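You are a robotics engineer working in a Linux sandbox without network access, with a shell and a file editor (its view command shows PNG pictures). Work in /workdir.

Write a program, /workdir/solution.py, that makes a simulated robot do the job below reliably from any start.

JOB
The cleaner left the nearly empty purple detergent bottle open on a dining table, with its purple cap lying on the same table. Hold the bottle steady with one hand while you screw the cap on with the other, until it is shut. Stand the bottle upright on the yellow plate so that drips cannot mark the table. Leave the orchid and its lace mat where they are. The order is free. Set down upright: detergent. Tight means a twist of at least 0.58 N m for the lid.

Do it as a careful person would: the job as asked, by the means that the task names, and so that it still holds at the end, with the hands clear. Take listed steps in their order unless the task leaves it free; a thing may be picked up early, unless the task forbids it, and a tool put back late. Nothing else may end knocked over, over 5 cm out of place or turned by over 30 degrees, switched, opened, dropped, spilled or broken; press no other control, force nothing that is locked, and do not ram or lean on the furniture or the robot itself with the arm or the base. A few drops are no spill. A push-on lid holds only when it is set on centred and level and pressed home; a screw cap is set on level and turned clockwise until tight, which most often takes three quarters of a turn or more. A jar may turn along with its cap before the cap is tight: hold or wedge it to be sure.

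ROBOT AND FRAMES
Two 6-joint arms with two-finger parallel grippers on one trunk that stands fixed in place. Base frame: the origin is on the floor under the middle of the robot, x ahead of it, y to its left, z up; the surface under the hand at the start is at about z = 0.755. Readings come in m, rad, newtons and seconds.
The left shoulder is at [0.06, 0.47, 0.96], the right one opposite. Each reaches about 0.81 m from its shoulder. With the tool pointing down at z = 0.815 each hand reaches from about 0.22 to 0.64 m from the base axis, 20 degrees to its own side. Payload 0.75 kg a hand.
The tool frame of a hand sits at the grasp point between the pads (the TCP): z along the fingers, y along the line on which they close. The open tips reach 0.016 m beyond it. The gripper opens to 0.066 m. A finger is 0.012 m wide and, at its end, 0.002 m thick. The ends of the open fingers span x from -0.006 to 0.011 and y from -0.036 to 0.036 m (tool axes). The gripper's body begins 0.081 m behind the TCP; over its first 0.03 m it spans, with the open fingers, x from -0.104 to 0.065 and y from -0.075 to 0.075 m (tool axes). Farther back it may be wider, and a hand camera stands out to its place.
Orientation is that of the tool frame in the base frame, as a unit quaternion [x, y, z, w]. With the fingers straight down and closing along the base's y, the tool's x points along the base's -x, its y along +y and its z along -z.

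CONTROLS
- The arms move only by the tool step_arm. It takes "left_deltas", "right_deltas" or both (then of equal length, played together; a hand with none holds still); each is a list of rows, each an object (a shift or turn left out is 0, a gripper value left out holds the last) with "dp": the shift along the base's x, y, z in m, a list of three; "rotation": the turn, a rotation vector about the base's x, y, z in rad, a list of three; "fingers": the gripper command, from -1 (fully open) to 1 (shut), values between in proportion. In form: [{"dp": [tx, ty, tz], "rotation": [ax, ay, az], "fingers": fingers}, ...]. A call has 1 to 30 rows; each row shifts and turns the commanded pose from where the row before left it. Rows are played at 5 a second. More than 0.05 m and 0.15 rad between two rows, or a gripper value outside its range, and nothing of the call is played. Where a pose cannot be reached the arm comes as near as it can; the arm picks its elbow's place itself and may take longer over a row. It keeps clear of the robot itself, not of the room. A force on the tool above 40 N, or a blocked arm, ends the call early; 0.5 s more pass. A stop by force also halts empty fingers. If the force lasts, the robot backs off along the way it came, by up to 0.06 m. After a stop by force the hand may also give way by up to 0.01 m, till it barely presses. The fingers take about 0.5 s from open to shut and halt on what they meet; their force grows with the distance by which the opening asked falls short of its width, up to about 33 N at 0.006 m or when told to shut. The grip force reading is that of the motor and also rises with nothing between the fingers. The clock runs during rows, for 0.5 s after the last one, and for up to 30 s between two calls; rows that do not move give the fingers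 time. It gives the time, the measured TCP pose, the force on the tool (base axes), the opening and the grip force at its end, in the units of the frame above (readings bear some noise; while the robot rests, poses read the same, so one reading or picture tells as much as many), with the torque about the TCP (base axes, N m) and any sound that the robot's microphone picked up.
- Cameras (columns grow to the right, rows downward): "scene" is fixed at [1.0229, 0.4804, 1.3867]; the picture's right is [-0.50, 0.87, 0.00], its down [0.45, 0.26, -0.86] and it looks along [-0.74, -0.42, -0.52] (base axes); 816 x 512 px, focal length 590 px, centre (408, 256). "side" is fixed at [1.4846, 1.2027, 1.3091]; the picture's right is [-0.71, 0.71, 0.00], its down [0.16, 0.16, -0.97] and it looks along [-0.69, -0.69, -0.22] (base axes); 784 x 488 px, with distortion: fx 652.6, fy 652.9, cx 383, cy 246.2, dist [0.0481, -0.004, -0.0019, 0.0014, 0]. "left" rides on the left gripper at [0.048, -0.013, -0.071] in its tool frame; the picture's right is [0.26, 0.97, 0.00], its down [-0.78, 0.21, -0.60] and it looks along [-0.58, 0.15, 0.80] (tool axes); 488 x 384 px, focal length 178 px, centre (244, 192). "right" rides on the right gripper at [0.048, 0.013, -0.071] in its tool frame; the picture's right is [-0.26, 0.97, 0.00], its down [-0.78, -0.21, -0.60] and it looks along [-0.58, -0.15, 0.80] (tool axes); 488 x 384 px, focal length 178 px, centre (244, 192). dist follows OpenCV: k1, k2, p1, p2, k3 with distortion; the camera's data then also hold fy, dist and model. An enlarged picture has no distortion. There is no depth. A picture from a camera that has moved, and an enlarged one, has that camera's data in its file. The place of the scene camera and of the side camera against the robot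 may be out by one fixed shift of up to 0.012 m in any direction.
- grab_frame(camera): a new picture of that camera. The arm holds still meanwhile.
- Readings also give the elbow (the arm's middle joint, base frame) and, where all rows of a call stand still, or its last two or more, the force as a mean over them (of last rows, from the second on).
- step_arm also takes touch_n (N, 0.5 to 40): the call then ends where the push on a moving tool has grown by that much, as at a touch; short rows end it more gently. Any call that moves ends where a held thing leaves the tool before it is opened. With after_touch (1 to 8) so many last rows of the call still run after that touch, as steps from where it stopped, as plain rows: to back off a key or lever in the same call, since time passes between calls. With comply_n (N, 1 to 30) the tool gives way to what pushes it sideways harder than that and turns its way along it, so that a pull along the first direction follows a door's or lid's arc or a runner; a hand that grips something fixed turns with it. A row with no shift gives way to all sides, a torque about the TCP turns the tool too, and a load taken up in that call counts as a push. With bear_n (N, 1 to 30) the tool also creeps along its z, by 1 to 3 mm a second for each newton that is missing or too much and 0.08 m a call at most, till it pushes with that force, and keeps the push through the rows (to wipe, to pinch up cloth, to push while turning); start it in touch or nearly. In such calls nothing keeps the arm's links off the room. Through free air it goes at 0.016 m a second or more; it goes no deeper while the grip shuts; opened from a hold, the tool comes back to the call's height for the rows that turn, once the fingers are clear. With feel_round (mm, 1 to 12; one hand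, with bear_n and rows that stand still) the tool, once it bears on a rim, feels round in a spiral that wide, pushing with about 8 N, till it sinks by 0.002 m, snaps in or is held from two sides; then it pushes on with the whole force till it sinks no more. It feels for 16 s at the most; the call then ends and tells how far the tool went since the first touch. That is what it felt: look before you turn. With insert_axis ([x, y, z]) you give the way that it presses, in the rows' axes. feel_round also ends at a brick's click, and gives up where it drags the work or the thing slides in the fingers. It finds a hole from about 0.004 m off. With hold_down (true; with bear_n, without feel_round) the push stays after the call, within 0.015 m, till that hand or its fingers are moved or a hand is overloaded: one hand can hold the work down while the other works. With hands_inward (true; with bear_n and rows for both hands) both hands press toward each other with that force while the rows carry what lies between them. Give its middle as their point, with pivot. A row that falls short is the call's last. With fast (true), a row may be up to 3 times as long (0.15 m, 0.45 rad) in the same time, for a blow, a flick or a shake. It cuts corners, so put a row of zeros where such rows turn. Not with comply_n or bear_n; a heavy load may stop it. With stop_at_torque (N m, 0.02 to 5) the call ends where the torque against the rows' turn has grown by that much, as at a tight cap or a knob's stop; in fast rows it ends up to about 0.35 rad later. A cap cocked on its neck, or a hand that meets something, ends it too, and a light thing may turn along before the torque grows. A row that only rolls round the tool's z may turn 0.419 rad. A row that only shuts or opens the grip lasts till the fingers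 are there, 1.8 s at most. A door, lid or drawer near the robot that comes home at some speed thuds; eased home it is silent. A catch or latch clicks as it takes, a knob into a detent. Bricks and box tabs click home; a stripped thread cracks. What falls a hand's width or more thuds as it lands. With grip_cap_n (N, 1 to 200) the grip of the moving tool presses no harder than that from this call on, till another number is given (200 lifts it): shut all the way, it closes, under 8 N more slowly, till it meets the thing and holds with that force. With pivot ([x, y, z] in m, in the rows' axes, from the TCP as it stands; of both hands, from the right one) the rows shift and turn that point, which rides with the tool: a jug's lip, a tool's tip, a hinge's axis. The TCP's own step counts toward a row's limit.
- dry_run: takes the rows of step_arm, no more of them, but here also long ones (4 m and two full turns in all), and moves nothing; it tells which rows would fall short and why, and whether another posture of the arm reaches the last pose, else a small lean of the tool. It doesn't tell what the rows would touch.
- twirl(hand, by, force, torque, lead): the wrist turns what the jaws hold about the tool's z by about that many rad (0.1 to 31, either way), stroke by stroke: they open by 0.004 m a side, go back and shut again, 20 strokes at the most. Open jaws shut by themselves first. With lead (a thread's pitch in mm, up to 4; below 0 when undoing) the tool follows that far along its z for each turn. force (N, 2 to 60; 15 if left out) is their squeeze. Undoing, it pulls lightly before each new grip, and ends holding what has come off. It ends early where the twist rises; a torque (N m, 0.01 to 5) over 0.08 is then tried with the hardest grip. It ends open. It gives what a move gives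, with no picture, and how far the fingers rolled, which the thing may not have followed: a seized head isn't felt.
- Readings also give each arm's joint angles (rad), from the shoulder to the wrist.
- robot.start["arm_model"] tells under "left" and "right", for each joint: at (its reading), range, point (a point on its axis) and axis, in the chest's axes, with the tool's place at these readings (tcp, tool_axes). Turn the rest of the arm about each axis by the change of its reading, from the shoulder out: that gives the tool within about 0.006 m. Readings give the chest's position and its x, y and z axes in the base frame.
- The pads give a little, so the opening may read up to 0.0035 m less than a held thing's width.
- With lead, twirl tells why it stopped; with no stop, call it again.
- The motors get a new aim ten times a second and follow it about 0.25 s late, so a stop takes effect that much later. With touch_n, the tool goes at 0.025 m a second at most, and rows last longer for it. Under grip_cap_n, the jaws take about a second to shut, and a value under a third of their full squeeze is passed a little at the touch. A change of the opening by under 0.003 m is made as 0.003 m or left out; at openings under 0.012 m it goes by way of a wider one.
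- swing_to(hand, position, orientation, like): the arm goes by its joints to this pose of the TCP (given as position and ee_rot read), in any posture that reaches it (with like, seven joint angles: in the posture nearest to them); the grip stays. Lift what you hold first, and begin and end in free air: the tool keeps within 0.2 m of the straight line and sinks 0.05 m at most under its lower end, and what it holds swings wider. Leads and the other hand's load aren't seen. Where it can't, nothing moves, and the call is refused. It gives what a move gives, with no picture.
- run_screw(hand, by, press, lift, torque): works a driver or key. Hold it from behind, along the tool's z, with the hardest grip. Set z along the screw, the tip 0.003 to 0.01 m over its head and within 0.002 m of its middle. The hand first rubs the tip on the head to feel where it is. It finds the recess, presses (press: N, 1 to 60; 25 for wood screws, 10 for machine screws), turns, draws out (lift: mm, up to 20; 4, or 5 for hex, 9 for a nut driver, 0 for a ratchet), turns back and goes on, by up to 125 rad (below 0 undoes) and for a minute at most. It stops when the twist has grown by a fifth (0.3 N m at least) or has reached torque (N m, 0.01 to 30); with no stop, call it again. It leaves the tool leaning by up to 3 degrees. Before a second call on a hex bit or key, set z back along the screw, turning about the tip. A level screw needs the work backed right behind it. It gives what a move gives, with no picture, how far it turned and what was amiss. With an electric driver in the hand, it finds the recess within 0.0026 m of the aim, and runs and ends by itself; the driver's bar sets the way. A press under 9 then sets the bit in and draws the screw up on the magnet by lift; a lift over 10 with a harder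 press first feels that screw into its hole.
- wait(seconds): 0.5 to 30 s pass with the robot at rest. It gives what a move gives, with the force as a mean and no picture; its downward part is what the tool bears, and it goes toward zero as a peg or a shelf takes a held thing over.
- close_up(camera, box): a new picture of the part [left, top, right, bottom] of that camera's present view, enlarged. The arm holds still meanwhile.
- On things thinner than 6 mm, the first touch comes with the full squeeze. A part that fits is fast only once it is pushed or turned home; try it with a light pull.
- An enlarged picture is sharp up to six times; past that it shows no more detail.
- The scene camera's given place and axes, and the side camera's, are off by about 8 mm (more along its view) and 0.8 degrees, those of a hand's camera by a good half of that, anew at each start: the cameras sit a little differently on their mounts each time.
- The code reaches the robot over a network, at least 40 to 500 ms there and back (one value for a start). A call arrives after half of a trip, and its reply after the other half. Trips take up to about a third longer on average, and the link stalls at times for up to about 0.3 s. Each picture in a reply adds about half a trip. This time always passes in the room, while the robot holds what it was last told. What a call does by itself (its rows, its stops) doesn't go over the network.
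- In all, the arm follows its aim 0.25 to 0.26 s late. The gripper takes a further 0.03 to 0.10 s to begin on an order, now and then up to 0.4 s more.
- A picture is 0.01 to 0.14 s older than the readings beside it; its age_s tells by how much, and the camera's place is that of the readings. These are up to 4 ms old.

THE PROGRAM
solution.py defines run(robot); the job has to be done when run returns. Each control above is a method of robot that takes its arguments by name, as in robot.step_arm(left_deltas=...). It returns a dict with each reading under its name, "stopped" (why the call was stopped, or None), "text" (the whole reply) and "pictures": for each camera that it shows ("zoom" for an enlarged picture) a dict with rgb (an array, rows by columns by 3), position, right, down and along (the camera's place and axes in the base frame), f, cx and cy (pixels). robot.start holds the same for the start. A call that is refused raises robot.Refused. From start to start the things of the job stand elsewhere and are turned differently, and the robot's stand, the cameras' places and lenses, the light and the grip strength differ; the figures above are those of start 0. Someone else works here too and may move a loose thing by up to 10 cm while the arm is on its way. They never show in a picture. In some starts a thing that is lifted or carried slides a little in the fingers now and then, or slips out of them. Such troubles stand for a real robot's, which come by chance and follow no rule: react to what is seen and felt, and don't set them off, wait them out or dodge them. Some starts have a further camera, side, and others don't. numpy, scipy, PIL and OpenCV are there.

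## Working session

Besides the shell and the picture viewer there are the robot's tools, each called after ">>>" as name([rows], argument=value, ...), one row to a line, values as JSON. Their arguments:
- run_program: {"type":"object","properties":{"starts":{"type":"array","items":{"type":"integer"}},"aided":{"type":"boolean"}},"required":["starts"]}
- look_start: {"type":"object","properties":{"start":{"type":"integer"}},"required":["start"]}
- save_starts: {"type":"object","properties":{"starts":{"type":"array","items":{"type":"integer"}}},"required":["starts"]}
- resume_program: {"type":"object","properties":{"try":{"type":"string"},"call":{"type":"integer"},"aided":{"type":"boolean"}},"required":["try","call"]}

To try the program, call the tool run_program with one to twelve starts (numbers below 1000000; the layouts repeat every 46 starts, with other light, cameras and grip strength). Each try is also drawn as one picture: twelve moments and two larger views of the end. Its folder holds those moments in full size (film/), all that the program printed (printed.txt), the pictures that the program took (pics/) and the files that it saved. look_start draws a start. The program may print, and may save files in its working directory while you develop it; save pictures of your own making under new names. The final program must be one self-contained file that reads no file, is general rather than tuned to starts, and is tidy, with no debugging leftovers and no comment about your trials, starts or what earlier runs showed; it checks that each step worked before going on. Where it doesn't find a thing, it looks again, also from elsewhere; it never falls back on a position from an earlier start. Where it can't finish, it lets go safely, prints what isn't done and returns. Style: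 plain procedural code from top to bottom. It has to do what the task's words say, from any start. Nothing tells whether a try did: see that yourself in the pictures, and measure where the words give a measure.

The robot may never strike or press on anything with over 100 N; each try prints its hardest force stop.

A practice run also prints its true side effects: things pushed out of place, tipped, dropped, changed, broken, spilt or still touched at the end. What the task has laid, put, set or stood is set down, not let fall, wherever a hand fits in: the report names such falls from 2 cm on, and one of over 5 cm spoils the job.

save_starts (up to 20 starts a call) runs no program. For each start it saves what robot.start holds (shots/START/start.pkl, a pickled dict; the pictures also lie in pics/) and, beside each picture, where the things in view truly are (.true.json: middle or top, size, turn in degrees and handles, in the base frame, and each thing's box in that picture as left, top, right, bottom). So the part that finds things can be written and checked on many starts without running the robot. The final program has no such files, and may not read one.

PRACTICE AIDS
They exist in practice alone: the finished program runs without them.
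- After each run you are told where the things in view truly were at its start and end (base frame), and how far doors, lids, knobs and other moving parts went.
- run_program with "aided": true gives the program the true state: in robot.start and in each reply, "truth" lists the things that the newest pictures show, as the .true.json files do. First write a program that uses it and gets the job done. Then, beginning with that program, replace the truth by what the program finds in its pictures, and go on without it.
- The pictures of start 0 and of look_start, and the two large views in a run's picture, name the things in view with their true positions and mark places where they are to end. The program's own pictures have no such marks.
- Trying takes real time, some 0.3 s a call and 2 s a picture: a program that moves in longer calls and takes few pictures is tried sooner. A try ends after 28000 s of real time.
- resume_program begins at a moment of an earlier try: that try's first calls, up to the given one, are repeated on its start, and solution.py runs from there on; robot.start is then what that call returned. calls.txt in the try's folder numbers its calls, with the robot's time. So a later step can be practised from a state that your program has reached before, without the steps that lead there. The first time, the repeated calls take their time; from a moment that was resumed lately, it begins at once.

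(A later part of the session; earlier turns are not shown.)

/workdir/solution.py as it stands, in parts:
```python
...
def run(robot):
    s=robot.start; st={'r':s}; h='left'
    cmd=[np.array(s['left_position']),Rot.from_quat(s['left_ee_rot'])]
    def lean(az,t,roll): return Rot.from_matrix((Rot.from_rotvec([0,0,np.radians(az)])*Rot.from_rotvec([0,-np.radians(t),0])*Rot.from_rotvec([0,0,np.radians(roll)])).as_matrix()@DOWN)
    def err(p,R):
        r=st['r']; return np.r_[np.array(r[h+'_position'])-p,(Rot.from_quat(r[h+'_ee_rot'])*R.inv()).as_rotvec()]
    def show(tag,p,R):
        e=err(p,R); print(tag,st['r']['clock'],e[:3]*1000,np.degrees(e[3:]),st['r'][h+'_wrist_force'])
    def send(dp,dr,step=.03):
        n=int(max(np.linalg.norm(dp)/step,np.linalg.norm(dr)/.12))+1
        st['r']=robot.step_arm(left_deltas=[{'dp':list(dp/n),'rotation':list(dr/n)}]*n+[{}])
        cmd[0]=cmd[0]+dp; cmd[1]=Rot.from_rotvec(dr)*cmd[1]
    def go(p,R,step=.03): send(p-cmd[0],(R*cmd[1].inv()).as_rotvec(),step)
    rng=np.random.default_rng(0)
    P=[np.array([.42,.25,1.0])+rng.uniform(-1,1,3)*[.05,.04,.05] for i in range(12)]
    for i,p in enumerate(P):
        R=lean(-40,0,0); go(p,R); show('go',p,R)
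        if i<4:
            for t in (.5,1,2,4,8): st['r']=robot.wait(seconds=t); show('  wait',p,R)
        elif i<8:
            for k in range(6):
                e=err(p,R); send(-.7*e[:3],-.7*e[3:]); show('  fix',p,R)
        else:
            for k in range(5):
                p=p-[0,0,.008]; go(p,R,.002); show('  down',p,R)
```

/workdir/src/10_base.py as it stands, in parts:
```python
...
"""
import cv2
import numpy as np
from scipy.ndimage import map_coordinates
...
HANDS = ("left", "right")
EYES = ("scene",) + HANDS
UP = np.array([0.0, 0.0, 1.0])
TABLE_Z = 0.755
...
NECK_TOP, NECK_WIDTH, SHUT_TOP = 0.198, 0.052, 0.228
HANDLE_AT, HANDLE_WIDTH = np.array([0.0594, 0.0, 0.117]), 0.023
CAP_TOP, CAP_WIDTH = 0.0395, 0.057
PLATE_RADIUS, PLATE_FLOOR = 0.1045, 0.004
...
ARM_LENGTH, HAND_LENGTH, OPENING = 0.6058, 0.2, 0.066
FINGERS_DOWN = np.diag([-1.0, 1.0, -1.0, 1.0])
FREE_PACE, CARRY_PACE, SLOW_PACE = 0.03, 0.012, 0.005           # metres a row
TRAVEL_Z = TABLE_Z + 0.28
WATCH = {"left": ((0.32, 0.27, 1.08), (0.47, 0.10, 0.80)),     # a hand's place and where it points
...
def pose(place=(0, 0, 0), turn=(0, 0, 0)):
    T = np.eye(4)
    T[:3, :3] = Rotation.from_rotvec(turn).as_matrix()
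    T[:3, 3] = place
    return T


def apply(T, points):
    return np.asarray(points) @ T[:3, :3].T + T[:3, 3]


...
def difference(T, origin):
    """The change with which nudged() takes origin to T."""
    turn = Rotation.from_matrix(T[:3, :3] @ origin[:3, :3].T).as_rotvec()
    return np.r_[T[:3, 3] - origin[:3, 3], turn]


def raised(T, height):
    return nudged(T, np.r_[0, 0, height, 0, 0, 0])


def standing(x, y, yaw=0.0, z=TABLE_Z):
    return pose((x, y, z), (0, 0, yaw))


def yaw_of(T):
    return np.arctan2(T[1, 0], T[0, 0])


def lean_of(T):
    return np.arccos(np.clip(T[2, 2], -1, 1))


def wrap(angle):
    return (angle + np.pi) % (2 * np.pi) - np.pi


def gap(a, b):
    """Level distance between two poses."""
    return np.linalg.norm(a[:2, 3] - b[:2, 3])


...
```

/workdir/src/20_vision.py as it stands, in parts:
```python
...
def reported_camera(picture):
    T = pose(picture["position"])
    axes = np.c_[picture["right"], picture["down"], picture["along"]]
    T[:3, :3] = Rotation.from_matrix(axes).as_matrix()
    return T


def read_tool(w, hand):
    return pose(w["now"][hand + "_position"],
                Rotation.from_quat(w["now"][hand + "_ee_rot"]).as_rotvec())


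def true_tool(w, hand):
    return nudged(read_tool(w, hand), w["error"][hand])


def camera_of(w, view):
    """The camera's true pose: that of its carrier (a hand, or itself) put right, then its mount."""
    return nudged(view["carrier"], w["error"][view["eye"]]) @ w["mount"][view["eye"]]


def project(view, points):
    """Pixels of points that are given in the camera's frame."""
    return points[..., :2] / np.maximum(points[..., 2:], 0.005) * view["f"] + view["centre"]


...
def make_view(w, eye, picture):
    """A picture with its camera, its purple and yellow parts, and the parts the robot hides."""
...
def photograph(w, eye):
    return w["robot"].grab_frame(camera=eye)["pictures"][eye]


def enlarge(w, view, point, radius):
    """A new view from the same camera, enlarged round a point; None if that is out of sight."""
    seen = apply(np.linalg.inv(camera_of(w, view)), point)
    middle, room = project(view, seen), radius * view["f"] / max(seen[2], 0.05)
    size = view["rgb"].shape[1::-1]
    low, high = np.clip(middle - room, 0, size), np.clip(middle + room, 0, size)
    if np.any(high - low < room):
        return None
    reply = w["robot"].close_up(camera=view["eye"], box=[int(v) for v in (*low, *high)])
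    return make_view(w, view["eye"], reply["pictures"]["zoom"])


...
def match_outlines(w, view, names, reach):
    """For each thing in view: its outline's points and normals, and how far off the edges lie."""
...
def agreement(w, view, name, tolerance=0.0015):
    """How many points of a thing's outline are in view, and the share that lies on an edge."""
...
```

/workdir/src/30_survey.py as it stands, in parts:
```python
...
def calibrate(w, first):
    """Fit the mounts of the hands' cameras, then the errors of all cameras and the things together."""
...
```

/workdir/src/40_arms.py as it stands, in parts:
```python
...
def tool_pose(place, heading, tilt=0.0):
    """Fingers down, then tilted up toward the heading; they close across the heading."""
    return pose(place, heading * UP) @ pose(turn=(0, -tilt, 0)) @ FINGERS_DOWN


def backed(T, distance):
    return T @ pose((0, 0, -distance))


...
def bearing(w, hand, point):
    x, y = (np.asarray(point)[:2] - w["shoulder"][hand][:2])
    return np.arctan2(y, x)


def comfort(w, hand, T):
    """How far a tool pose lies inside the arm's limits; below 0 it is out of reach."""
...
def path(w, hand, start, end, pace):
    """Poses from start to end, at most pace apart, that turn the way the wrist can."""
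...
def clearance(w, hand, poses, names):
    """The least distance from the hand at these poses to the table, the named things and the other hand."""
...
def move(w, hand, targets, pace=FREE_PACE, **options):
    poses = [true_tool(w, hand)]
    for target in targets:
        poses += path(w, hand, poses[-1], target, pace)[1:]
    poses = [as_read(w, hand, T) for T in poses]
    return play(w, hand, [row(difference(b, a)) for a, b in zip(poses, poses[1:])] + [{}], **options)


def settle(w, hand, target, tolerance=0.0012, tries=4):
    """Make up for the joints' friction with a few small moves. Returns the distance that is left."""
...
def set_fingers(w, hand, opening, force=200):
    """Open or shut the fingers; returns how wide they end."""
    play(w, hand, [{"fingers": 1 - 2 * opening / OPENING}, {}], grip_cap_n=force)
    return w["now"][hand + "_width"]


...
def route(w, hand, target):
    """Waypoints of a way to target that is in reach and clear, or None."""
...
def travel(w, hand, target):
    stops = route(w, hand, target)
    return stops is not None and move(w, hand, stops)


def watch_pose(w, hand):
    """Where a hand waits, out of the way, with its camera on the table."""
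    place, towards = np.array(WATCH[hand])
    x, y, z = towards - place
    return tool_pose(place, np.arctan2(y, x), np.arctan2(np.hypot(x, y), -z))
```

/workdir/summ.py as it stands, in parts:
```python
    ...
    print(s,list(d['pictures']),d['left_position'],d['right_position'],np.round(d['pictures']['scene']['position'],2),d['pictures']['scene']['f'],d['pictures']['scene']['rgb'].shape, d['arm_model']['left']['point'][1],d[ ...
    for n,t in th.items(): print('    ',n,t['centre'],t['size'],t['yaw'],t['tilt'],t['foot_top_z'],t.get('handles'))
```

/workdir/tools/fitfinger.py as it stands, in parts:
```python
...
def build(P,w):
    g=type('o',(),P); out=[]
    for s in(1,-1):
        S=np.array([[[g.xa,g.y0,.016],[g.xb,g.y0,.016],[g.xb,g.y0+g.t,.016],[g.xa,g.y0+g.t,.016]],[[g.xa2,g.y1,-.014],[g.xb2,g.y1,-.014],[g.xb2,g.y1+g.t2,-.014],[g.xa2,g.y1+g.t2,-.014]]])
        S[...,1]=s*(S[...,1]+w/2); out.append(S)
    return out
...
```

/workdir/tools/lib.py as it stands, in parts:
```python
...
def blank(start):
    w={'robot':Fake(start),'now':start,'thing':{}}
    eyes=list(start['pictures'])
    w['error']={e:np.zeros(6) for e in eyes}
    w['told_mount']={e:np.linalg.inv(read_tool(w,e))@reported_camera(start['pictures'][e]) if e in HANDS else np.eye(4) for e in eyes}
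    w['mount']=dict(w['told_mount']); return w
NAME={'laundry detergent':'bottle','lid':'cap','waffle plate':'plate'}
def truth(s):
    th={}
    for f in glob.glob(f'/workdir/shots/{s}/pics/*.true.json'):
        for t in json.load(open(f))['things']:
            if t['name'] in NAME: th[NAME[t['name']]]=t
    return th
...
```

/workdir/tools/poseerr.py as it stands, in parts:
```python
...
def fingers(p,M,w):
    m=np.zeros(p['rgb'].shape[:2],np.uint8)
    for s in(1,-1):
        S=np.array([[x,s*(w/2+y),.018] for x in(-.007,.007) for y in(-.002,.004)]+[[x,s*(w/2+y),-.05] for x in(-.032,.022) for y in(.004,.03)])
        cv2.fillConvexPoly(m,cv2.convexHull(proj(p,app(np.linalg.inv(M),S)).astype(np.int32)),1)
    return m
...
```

```bash
cd /workdir; cat > src/50_steps.py <<'E'


# ---------------------------------------------------------------- picking up and setting down

def plan_carry(w, name, hands, height, goals, tilts):
    """The easiest grasp at this height on a thing's axis that can take it to one of the goals.

    goals holds (cost, pose) pairs. Returns the hand, the tool's pose in the thing's frame and the
    goal, or None.
    """
    T, options = w["thing"][name], []
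    for hand in hands:
        for tilt in np.radians(tilts):
            for turn in np.radians(np.arange(-75, 76, 15) if tilt else np.arange(-150, 151, 15)):
                heading = bearing(w, hand, T[:3, 3]) + turn
                grasp = backed(tool_pose(apply(T, (0, 0, height)), heading, tilt), PAD)
                grip = np.linalg.inv(T) @ grasp
                ease = min(comfort(w, hand, P) for P in (backed(grasp, HOVER), raised(grasp, LIFT)))
                for cost, goal in goals if ease > 0 else ():
                    least = min(ease, comfort(w, hand, raised(goal @ grip, HOVER)))
                    spin = abs(wrap(yaw_of(goal) - yaw_of(T)))
                    if least > 0:
                        options.append((cost + tilt + 0.1 * abs(turn) + 0.05 * spin - 2 * min(least, 0.2),
                                        hand, grip, goal))
    others = [n for n in w["thing"] if n != name and gap(w["thing"][n], T) > 0.02]
    for _, hand, grip, goal in sorted(options, key=lambda option: option[0])[:300]:
        way = path(w, hand, raised(T @ grip, LIFT), raised(goal @ grip, LIFT), 0.02)
        if (min(comfort(w, hand, P) for P in way) > 0
                and clearance(w, hand, [T @ grip, goal @ grip], [n for n in others if n != "plate"]) > 0.008
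                and clearance(w, hand, way + [backed(T @ grip, HOVER)], others) > 0.012
                and route(w, hand, backed(T @ grip, HOVER))):
            return hand, grip, goal
    return None


def reach_for(w, hand, name, grip):
    """Bring the open fingers round a thing, by sight. False if it has moved or the hand is stopped."""
    planned = w["thing"][name]
    if not travel(w, hand, backed(planned @ grip, HOVER)):
        return False
    for distance in (HOVER, 0.7 * HOVER):
        settle(w, hand, backed(w["thing"][name] @ grip, distance), 0.003, 2)
        look(w)
        change = difference(w["thing"][name], planned)
        if name not in w["seen"] or hand not in w["sighted"] or np.linalg.norm(change[:2]) > 0.012:
            return False
    target = w["thing"][name] @ grip
    settle(w, hand, backed(target, 0.6 * HOVER), 0.0015, 2)
    return move(w, hand, [target], SLOW_PACE) and settle(w, hand, target, 0.002, 2) < 0.005


def grasp(w, hand, name, width):
    """Shut the fingers. True if they hold something of the right width."""
    if not width - 0.008 < set_fingers(w, hand, 0) < width + 0.004:
        return False
    w["held"][name] = hand, np.linalg.inv(true_tool(w, hand)) @ w["thing"][name]
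    return True


def let_go(w, hand):
    """Open the fingers and draw the hand back along them."""
    w["held"] = {name: hold for name, hold in w["held"].items() if hold[0] != hand}
    set_fingers(w, hand, OPENING)
    move(w, hand, [backed(true_tool(w, hand), HOVER + 0.01)], CARRY_PACE)


def tool_for(w, name, T):
    """The pose of the holding hand that puts a thing at T."""
    return T @ np.linalg.inv(w["held"][name][1])


def lift(w, hand, height):
    """Raise a hand to a height; the joints' friction eats part of each move."""
    start = true_tool(w, hand)
    for _ in range(4):
        target = raised(start, height - start[2, 3])
        if true_tool(w, hand)[2, 3] > height - 0.004 or not move(w, hand, [target], CARRY_PACE):
            return


def carry(w, name, width, hand, grip, goal):
    """Pick a thing up, carry it low over the table and set it down at goal."""
    if reach_for(w, hand, name, grip) and grasp(w, hand, name, width):
        lift(w, hand, true_tool(w, hand)[2, 3] + LIFT)
        look(w)
        move(w, hand, [tool_for(w, name, raised(goal, LIFT))], CARRY_PACE)
        look(w)
        settle(w, hand, tool_for(w, name, raised(goal, 0.01)), 0.003, 2)
        settle(w, hand, tool_for(w, name, raised(goal, -0.002)), 0.002, 3)
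        look(w)
    let_go(w, hand)
    look(w)


# ---------------------------------------------------------------- the steps of the job

def on_plate(w, yaw):
    return standing(*w["thing"]["plate"][:2, 3], yaw, TABLE_Z + PLATE_FLOOR)


def handle_grip(pitch=0.25):
    return backed(tool_pose(HANDLE_AT, np.pi, np.pi / 2 - pitch), PAD - 0.004)


def work_place(w):
    """Where the bottle stands best for the right hand at its handle and the left hand over its neck."""
    best = -np.inf, None
    for x in w["near_x"] + np.arange(0, 0.08, 0.01):
        for y in np.arange(-0.05, 0.25, 0.01):
            T = standing(x, y, WORK_YAW)
            over = tool_pose((x, y, TABLE_Z + NECK_TOP + 0.06), bearing(w, "left", (x, y)))
            ease = min(comfort(w, "left", over), comfort(w, "right", T @ handle_grip()),
                       10 * (gap(T, w["thing"]["plate"]) - PLATE_RADIUS - 0.07))
            best = max(best, (ease, T), key=lambda option: option[0])
    return best[1]


def stage_cap(w):
    goals = [(0, on_plate(w, yaw)) for yaw in YAWS]
    plan = plan_carry(w, "cap", ["left"], CAP_GRIP, goals, (0, 10, 20, 30, 40, 50))
    if plan:
        carry(w, "cap", CAP_WIDTH, *plan)


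def bring_bottle(w, place):
    goals = [(1.5 * min(abs(wrap(yaw)), 0.6) + 0.1 * abs(wrap(yaw)), place @ pose(turn=yaw * UP)) for yaw in YAWS]
    plan = plan_carry(w, "bottle", HANDS, NECK_GRIP, goals, (0, 10, 20, 30, 40, 50))
    if plan:
        travel(w, HANDS[plan[0] == "left"], watch_pose(w, HANDS[plan[0] == "left"]))
        carry(w, "bottle", NECK_WIDTH, *plan)


def wake(robot):
    start = robot.start
    w = {"robot": robot, "now": start, "thing": {}, "held": {}, "seen": set(), "sighted": set(),
         "error": {eye: np.zeros(6) for eye in EYES}, "told_mount": {"scene": np.eye(4)}, "shoulder": {}}
    for hand in HANDS:
        camera = reported_camera(start["pictures"][hand])
        w["told_mount"][hand] = np.linalg.inv(read_tool(w, hand)) @ camera
        w["shoulder"][hand] = np.add(start["chest position"], start["arm_model"][hand]["point"][1])
    w["mount"] = dict(w["told_mount"])
    first = {hand: make_view(w, hand, start["pictures"][hand]) for hand in HANDS}
    for hand in ("right", "left"):
        move(w, hand, [watch_pose(w, hand)])
    calibrate(w, first)
    return w
E
python3 - <<'E'
p='/workdir/src/10_base.py'; s=open(p).read()
s=s.replace('''TRAVEL_Z =''','''PAD, HOVER, LIFT = 0.01, 0.045, 0.028     # pads beyond the TCP; room before a grasp; carrying height
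CAP_GRIP, NECK_GRIP = 0.021, 0.191        # heights at which the pads take hold
WORK_YAW = np.radians(-95)
YAWS = np.radians(np.arange(0, 360, 15))
TRAVEL_Z =''')
open(p,'w').write(s)
E
cat > tools/dev.py <<'E'


# ================= dev only
import pickle, time, os
np.set_printoptions(precision=1, suppress=True, linewidth=220)
_NAME = {'laundry detergent': 'bottle', 'lid': 'cap', 'waffle plate': 'plate'}
_D = {'truth': {}, 'n': 0, 'calls': 0, 'pics': [], 'log': open('dev.txt', 'w')}
def log(*a):
    print(*a, file=_D['log'], flush=True)
class Proxy:
    def __init__(s, r): s.r = r; s.start = r.start; s.Refused = r.Refused
    def __getattr__(s, k):
        def f(**kw):
            try:
                rep = getattr(s.r, k)(**kw)
            except Exception as e:
                log('   REFUSED', k, e); raise
            _D['calls'] += 1
            for t in rep.get('truth') or []:
                if t['name'] in _NAME: _D['truth'][_NAME[t['name']]] = t
            if k not in ('grab_frame', 'close_up', 'dry_run'):
                h = kw.get('hand') or ('left' if 'left_deltas' in kw or k == 'wait' else 'right')
                rows = kw.get(h + '_deltas', [])
                log('   #%d' % _D['calls'], k, h, len(rows), np.sum([r.get('dp', [0, 0, 0]) for r in rows] + [[0, 0, 0]], axis=0) * 1000,
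                    {a: b for a, b in kw.items() if 'deltas' not in a and a != 'hand'} or '', [r['fingers'] for r in rows if 'fingers' in r] or '',
                    't', rep['clock'], 'p', np.array(rep[h + '_position']) * 1000, 'F', np.array(rep[h + '_wrist_force']), 'M', rep[h + '_torque'], 'w', rep[h + '_width'], rep[h + '_grip_force'],
                    'STOP ' + str(rep['stopped']) if rep['stopped'] else '')
                if k != 'step_arm' or rep['stopped'] or 'bear_n' in kw or 'sound' in rep['text'].lower():
                    log('      TEXT', ' | '.join(l for l in rep['text'].split('\n') if not l.startswith(('left_', 'right_', 'chest', 'clock')))[:700])
            else:
                _D['last'] = rep
            return rep
        return f
def overlay(w, view):
    im = view['rgb'].astype(np.uint8).copy(); im[view['hidden'] > 0] = im[view['hidden'] > 0] * 0.8 + (25, 0, 0)
    for n, (P, N, off, found, sz) in match_outlines(w, view, list(w['thing']), .0025).items():
        px = project(view, apply(np.linalg.inv(camera_of(w, view)), P))
        for a, o, f in zip(px, off, found):
            cv2.circle(im, tuple(np.round(a).astype(int)), 1 if im.shape[1] > 600 else 0, (0, 255, 0) if f and abs(o) < max(1, .0015 / sz) else (255, 0, 0), -1)
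    return im
def report(w, views, tag):
    _D['n'] += 1
    log('LOOK', _D['n'], tag, 'seen', sorted(w['seen']), 'sighted', sorted(w['sighted']), 'held', list(w['held']),
        *[(v['eye'][0], ['%d:%.2f' % agreement(w, v, n) for n in w['thing']]) for v in views])
    log('     err', *[(h[0], np.r_[w['error'][h][:3] * 1000, np.degrees(w['error'][h][3:])]) for h in HANDS])
    for n, T in w['thing'].items():
        t = _D['truth'].get(n); mid = apply(T, (0, 0, {'bottle': .114, 'cap': .02, 'plate': .007}[n]))
        log('     ', n, T[:3, 3] * 1000, 'yaw %.0f lean %.1f' % (np.degrees(yaw_of(T)), np.degrees(lean_of(T))),
            *(('| true', np.array(t['centre']) * 1000, 'off', (mid - t['centre']) * 1000, 'yaw', t['yaw'], 'tilt', t['tilt'], t['foot_top_z']) if t else ()))
    ims = [overlay(w, v) for v in views]
    ims = [cv2.resize(i, (i.shape[1] * 384 // i.shape[0], 384), interpolation=cv2.INTER_AREA) for i in ims]
    cv2.imwrite('look%02d.jpg' % _D['n'], np.hstack(ims)[..., ::-1], [1, 92])
def save(w, name):
    log('SAVE', name, 'after call', _D['calls'])
    pickle.dump({k: v for k, v in w.items() if k != 'robot'}, open(name + '.pkl', 'wb'))
def load(robot, path):
    w = pickle.load(open(path, 'rb')); w['robot'] = robot; return w
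_look = look
def look(w, *a, **k):
    import inspect
    views = _look(w, *a, **k); report(w, views, inspect.stack()[1].function); return views
_plan = plan_carry
def plan_carry(w, name, *a):
    t = time.process_time(); p = _plan(w, name, *a)
    if p:
        G = w['thing'][name] @ p[1]
        log('PLAN', name, p[0], 'tilt %.0f' % np.degrees(np.pi - lean_of(G)), 'heading %.0f' % np.degrees(yaw_of(G @ FINGERS_DOWN)), 'goal', p[2][:3, 3] * 1000, '%.0f' % np.degrees(yaw_of(p[2])), '%.1fs' % (time.process_time() - t))
    else: log('PLAN', name, 'none')
    return p
E
cat > tools/build.sh <<'E'
#!/bin/bash
# usage: build.sh [extra files...]
cd /workdir; cat src/[0-9]*.py "$@" > solution.py; python3 -c "import ast;ast.parse(open('solution.py').read())"; wc -l solution.py
E
chmod +x tools/build.sh
cat > /tmp/exp.py <<'E'
def run(robot):
    robot = Proxy(robot)
    w = wake(robot); look(w)
    w['near_x'] = w['thing']['plate'][0, 3] - 0.11
    stage_cap(w)
    for k in range(3):
        place = work_place(w); B = w['thing']['bottle']
        if gap(B, place) < 0.015 and abs(wrap(yaw_of(B) - WORK_YAW)) < 0.3: break
        bring_bottle(w, place)
    travel(w, 'left', watch_pose(w, 'left')); look(w)
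    save(w, 'placed')
    log('reach', reach_for(w, 'right', 'bottle', handle_grip()))
    look(w)
    log('grasp', grasp(w, 'right', 'bottle', HANDLE_WIDTH))
    look(w)
    save(w, 'held')
E
tools/build.sh tools/dev.py /tmp/exp.py
cat > /tmp/e.py <<'E'
exec(open('tools/lib.py').read())
for s in range(20):
    st=pickle.load(open(f'shots/{s}/start.pkl','rb')); w=blank(st); tr=truth(s)
    w['shoulder']={h:np.array(st['chest position'])+st['arm_model'][h]['point'][1] for h in HANDS}; w['held']={}
    w['now']=dict(st)
    for h in HANDS:
        T=watch_pose(w,h); w['now'][h+'_position']=T[:3,3]; w['now'][h+'_ee_rot']=Rotation.from_matrix(T[:3,:3]).as_quat()
    P=np.array(tr['plate']['centre'][:2]); w['thing']={'bottle':standing(*tr['bottle']['centre'][:2],np.radians(tr['bottle']['yaw'])),'plate':standing(*P),'cap':standing(*(P+(.035,-.177)))}
    w['near_x']=P[0]-.11; t=time.time()
    def show(name,p):
        if not p: return 'none'
        G=w['thing'][name]@p[1]; return '%s tilt %.0f head %.0f -> %.0f'%(p[0],np.degrees(np.pi-lean_of(G)),np.degrees(yaw_of(G@FINGERS_DOWN)),np.degrees(yaw_of(p[2])))
    o=[show('cap',plan_carry(w,'cap',['left'],CAP_GRIP,[(0,on_plate(w,y)) for y in YAWS],(0,10,20,30,40,50)))]
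    w['thing']['cap']=on_plate(w,0); place=work_place(w); o+=[place[:2,3]*1000,tr['bottle']['yaw']]
    for k in range(3):
        goals = [(1.5 * min(abs(wrap(yaw)), 0.6) + 0.1 * abs(wrap(yaw)), place @ pose(turn=yaw * UP)) for yaw in YAWS]
        p=plan_carry(w,'bottle',HANDS,NECK_GRIP,goals,(0,10,20,30,40,50)); o.append(show('bottle',p))
        if not p: break
        w['thing']['bottle']=p[2]
        if abs(wrap(yaw_of(p[2])-WORK_YAW))<.3: break
    o+=[route(w,'right',backed(place@handle_grip(),HOVER)) is not None, '%.2f'%comfort(w,'right',place@handle_grip())]
    print(s,*o,'%.1fs'%(time.time()-t),sep=' | ')
E
python3 /tmp/e.py
```

```text
951 solution.py
0 | left tilt 10 head -25 -> 0 | [371.  90.] | 32.0 | left tilt 40 head -22 -> -95 | True | 0.36 | 0.3s
1 | none | [391. 120.] | -82.0 | left tilt 10 head -48 -> -95 | True | 0.44 | 0.8s
2 | left tilt 10 head -35 -> 0 | [406. 120.] | 162.0 | left tilt 40 head -50 -> -95 | True | 0.42 | 0.2s
3 | none | [375. 100.] | 162.0 | left tilt 10 head -52 -> -95 | True | 0.38 | 0.8s
4 | left tilt 10 head -35 -> 0 | [406. 120.] | -119.0 | left tilt 40 head -50 -> -95 | True | 0.42 | 0.2s
5 | left tilt 10 head -30 -> 0 | [442. 150.] | 61.0 | left tilt 50 head -53 -> -20 | left tilt 0 head -40 -> -95 | True | 0.29 | 0.4s
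6 | left tilt 10 head -40 -> 0 | [371.  90.] | -68.0 | left tilt 30 head -55 -> -95 | True | 0.36 | 0.3s
7 | left tilt 10 head -30 -> 0 | [442. 150.] | -5.0 | left tilt 30 head -51 -> -95 | True | 0.29 | 0.2s
8 | left tilt 0 head -34 -> 0 | [391. 120.] | 69.0 | left tilt 10 head -37 -> -95 | True | 0.44 | 0.3s
9 | left tilt 0 head -34 -> 0 | [391. 120.] | -178.0 | left tilt 20 head -56 -> -95 | True | 0.44 | 0.3s
10 | none | [371.  90.] | -131.0 | left tilt 30 head -53 -> -95 | True | 0.36 | 0.7s
11 | left tilt 10 head -30 -> 0 | [442. 150.] | 147.0 | left tilt 30 head -67 -> -95 | True | 0.29 | 0.2s
12 | left tilt 0 head -34 -> 0 | [391. 120.] | -22.0 | left tilt 30 head -48 -> -95 | True | 0.44 | 0.3s
13 | left tilt 10 head -30 -> 0 | [442. 150.] | 69.0 | left tilt 30 head -51 -> -20 | left tilt 0 head -40 -> -95 | True | 0.29 | 0.4s
14 | left tilt 0 head -34 -> 0 | [391. 120.] | -26.0 | left tilt 10 head -56 -> -95 | True | 0.44 | 0.3s
15 | left tilt 10 head -35 -> 0 | [406. 120.] | -83.0 | left tilt 40 head -54 -> -95 | True | 0.42 | 0.3s
16 | none | [371.  90.] | 92.0 | left tilt 30 head -112 -> -95 | True | 0.36 | 0.8s
17 | left tilt 10 head -35 -> 0 | [406. 120.] | -19.0 | left tilt 20 head -51 -> -95 | True | 0.42 | 0.3s
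18 | left tilt 10 head -40 -> 0 | [371.  90.] | -145.0 | right tilt 30 head 14 -> -95 | True | 0.36 | 0.3s
19 | left tilt 10 head -35 -> 0 | [406. 120.] | -138.0 | left tilt 50 head -51 -> -95 | True | 0.42 | 0.2s
```

```bash
cd /workdir; python3 - <<'E'
p='/workdir/src/50_steps.py'; s=open(p).read()
a=s.index('    T, options = w["thing"][name], []'); b=s.index('def reach_for')
s=s[:a]+'''    T, options = w["thing"][name], []
    others = [n for n in ("bottle", "cap") if gap(w["thing"][n], T) > 0.02]
    for hand, tilt, turn in product(hands, np.radians(tilts), YAWS - np.pi):
        start = backed(tool_pose(apply(T, (0, 0, height)), bearing(w, hand, T[:3, 3]) + turn, tilt), PAD)
        grip = np.linalg.inv(T) @ start
        ease = min(comfort(w, hand, P) for P in (backed(start, HOVER), raised(start, LIFT)))
        if ease > 0 and clearance(w, hand, [start, backed(start, HOVER)], others) > 0.009:
            for cost, goal in goals:
                least = min(ease, comfort(w, hand, raised(goal @ grip, HOVER)))
                spin = abs(wrap(yaw_of(goal) - yaw_of(T)))
                cost += tilt + 0.1 * abs(turn) + (0.05 + 0.5 * tilt) * spin - 2 * min(least, 0.2)
                options += [(cost, hand, grip, goal)] if least > 0 else []
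    for _, hand, grip, goal in sorted(options, key=lambda option: option[0])[:200]:
        way = path(w, hand, raised(T @ grip, LIFT), raised(goal @ grip, LIFT), 0.02)
        if (min(comfort(w, hand, P) for P in way) > 0 and clearance(w, hand, way, others) > 0.009
                and route(w, hand, backed(T @ grip, HOVER))):
            return hand, grip, goal
    return None


'''+s[b:]
open(p,'w').write(s)
p='/workdir/src/10_base.py'; s=open(p).read()
s=s.replace('import cv2\n','from itertools import product\n\nimport cv2\n')
open(p,'w').write(s)
E
python3 /tmp/e.py; tools/build.sh tools/dev.py /tmp/exp.py
```

```text
0 | left tilt 10 head -25 -> 0 | [371.  90.] | 32.0 | left tilt 30 head -37 -> -95 | True | 0.36 | 0.2s
1 | left tilt 0 head 26 -> 0 | [391. 120.] | -82.0 | left tilt 10 head -48 -> -95 | True | 0.44 | 0.3s
2 | left tilt 10 head -35 -> 0 | [406. 120.] | 162.0 | left tilt 40 head -50 -> -95 | True | 0.42 | 0.2s
3 | left tilt 30 head -114 -> 0 | [375. 100.] | 162.0 | left tilt 0 head -52 -> -95 | True | 0.38 | 0.3s
4 | left tilt 10 head -35 -> 0 | [406. 120.] | -119.0 | left tilt 40 head -50 -> -95 | True | 0.42 | 0.2s
5 | left tilt 10 head -30 -> 0 | [442. 150.] | 61.0 | left tilt 50 head -53 -> 55 | left tilt 0 head -40 -> -95 | True | 0.29 | 0.5s
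6 | left tilt 10 head -40 -> 0 | [371.  90.] | -68.0 | left tilt 30 head -55 -> -95 | True | 0.36 | 0.3s
7 | left tilt 10 head -30 -> 0 | [442. 150.] | -5.0 | left tilt 30 head -51 -> -95 | True | 0.29 | 0.3s
8 | left tilt 0 head -34 -> 0 | [391. 120.] | 69.0 | left tilt 10 head -37 -> -95 | True | 0.44 | 0.3s
9 | left tilt 0 head -34 -> 0 | [391. 120.] | -178.0 | left tilt 20 head -56 -> -95 | True | 0.44 | 0.4s
10 | left tilt 30 head -100 -> 0 | [371.  90.] | -131.0 | left tilt 30 head -53 -> -95 | True | 0.36 | 0.2s
11 | left tilt 10 head -30 -> 0 | [442. 150.] | 147.0 | left tilt 30 head -67 -> -95 | True | 0.29 | 0.3s
12 | left tilt 0 head -34 -> 0 | [391. 120.] | -22.0 | left tilt 30 head -48 -> -95 | True | 0.44 | 0.3s
13 | left tilt 10 head -30 -> 0 | [442. 150.] | 69.0 | left tilt 30 head -51 -> 70 | left tilt 0 head -25 -> -95 | True | 0.29 | 0.5s
14 | left tilt 0 head -34 -> 0 | [391. 120.] | -26.0 | left tilt 10 head -56 -> -95 | True | 0.44 | 0.4s
15 | left tilt 10 head -35 -> 0 | [406. 120.] | -83.0 | left tilt 40 head -54 -> -95 | True | 0.42 | 0.3s
16 | left tilt 30 head -115 -> 0 | [371.  90.] | 92.0 | left tilt 20 head -52 -> 100 | left tilt 0 head -66 -> -95 | True | 0.36 | 0.5s
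17 | left tilt 10 head -35 -> 0 | [406. 120.] | -19.0 | left tilt 20 head -51 -> -95 | True | 0.42 | 0.3s
18 | left tilt 10 head -40 -> 0 | [371.  90.] | -145.0 | right tilt 30 head 14 -> -95 | True | 0.36 | 0.3s
19 | left tilt 10 head -35 -> 0 | [406. 120.] | -138.0 | left tilt 50 head -51 -> -95 | True | 0.42 | 0.2s
948 solution.py
```

>>> run_program(starts=[0,2,9], aided=true)

```text
start 0: the program ran to its end; ended at 117 s after 105 calls; force stops 0; side effects: laundry soap is still touched; picture: runs/006_start0/film.png
truly, at the start (base frame, m): laundry detergent middle [0.461, -0.048, 0.869], turned 32.0 degrees; waffle plate middle [0.481, 0.269, 0.762], turned -135.0 degrees; lid middle [0.516, 0.092, 0.775], turned -135.0 degrees
truly, at the end (base frame, m): laundry detergent middle [0.373, 0.09, 0.869], turned -97.0 degrees; waffle plate middle [0.481, 0.269, 0.762], turned -135.0 degrees; lid middle [0.481, 0.269, 0.779], turned -140.0 degrees; artificial orchid middle [0.725, -0.023, 0.913], turned -105.0 degrees; plastic lace doily middle [0.735, 0.014, 0.755], turned -115.0 degrees

start 2: the program ran to its end; ended at 126 s after 130 calls; force stops 0; side effects: laundry soap is still touched; picture: runs/006_start2/film.png
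truly, at the start (base frame, m): laundry detergent middle [0.493, -0.039, 0.869], turned 162.0 degrees; waffle plate middle [0.516, 0.304, 0.762], turned -135.0 degrees; lid middle [0.552, 0.127, 0.775], turned -135.0 degrees
truly, at the end (base frame, m): laundry detergent middle [0.406, 0.125, 0.869], turned -98.0 degrees; waffle plate middle [0.516, 0.304, 0.762], turned -135.0 degrees; lid middle [0.517, 0.304, 0.779], turned -138.0 degrees; artificial orchid middle [0.761, 0.012, 0.913], turned -105.0 degrees; plastic lace doily middle [0.771, 0.049, 0.755], turned -115.0 degrees

start 9: the program ran to its end; ended at 111 s after 109 calls; force stops 0; side effects: laundry soap is still touched; picture: runs/006_start9/film.png
truly, at the start (base frame, m): laundry detergent middle [0.387, -0.018, 0.869], turned -178.0 degrees; waffle plate middle [0.481, 0.339, 0.762], turned -135.0 degrees; lid middle [0.516, 0.163, 0.775], turned -135.0 degrees
truly, at the end (base frame, m): laundry detergent middle [0.372, 0.118, 0.869], turned -93.0 degrees; waffle plate middle [0.481, 0.339, 0.762], turned -135.0 degrees; lid middle [0.48, 0.338, 0.779], turned -142.0 degrees; artificial orchid middle [0.725, 0.047, 0.913], turned -105.0 degrees; plastic lace doily middle [0.735, 0.085, 0.755], turned -115.0 degrees
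```

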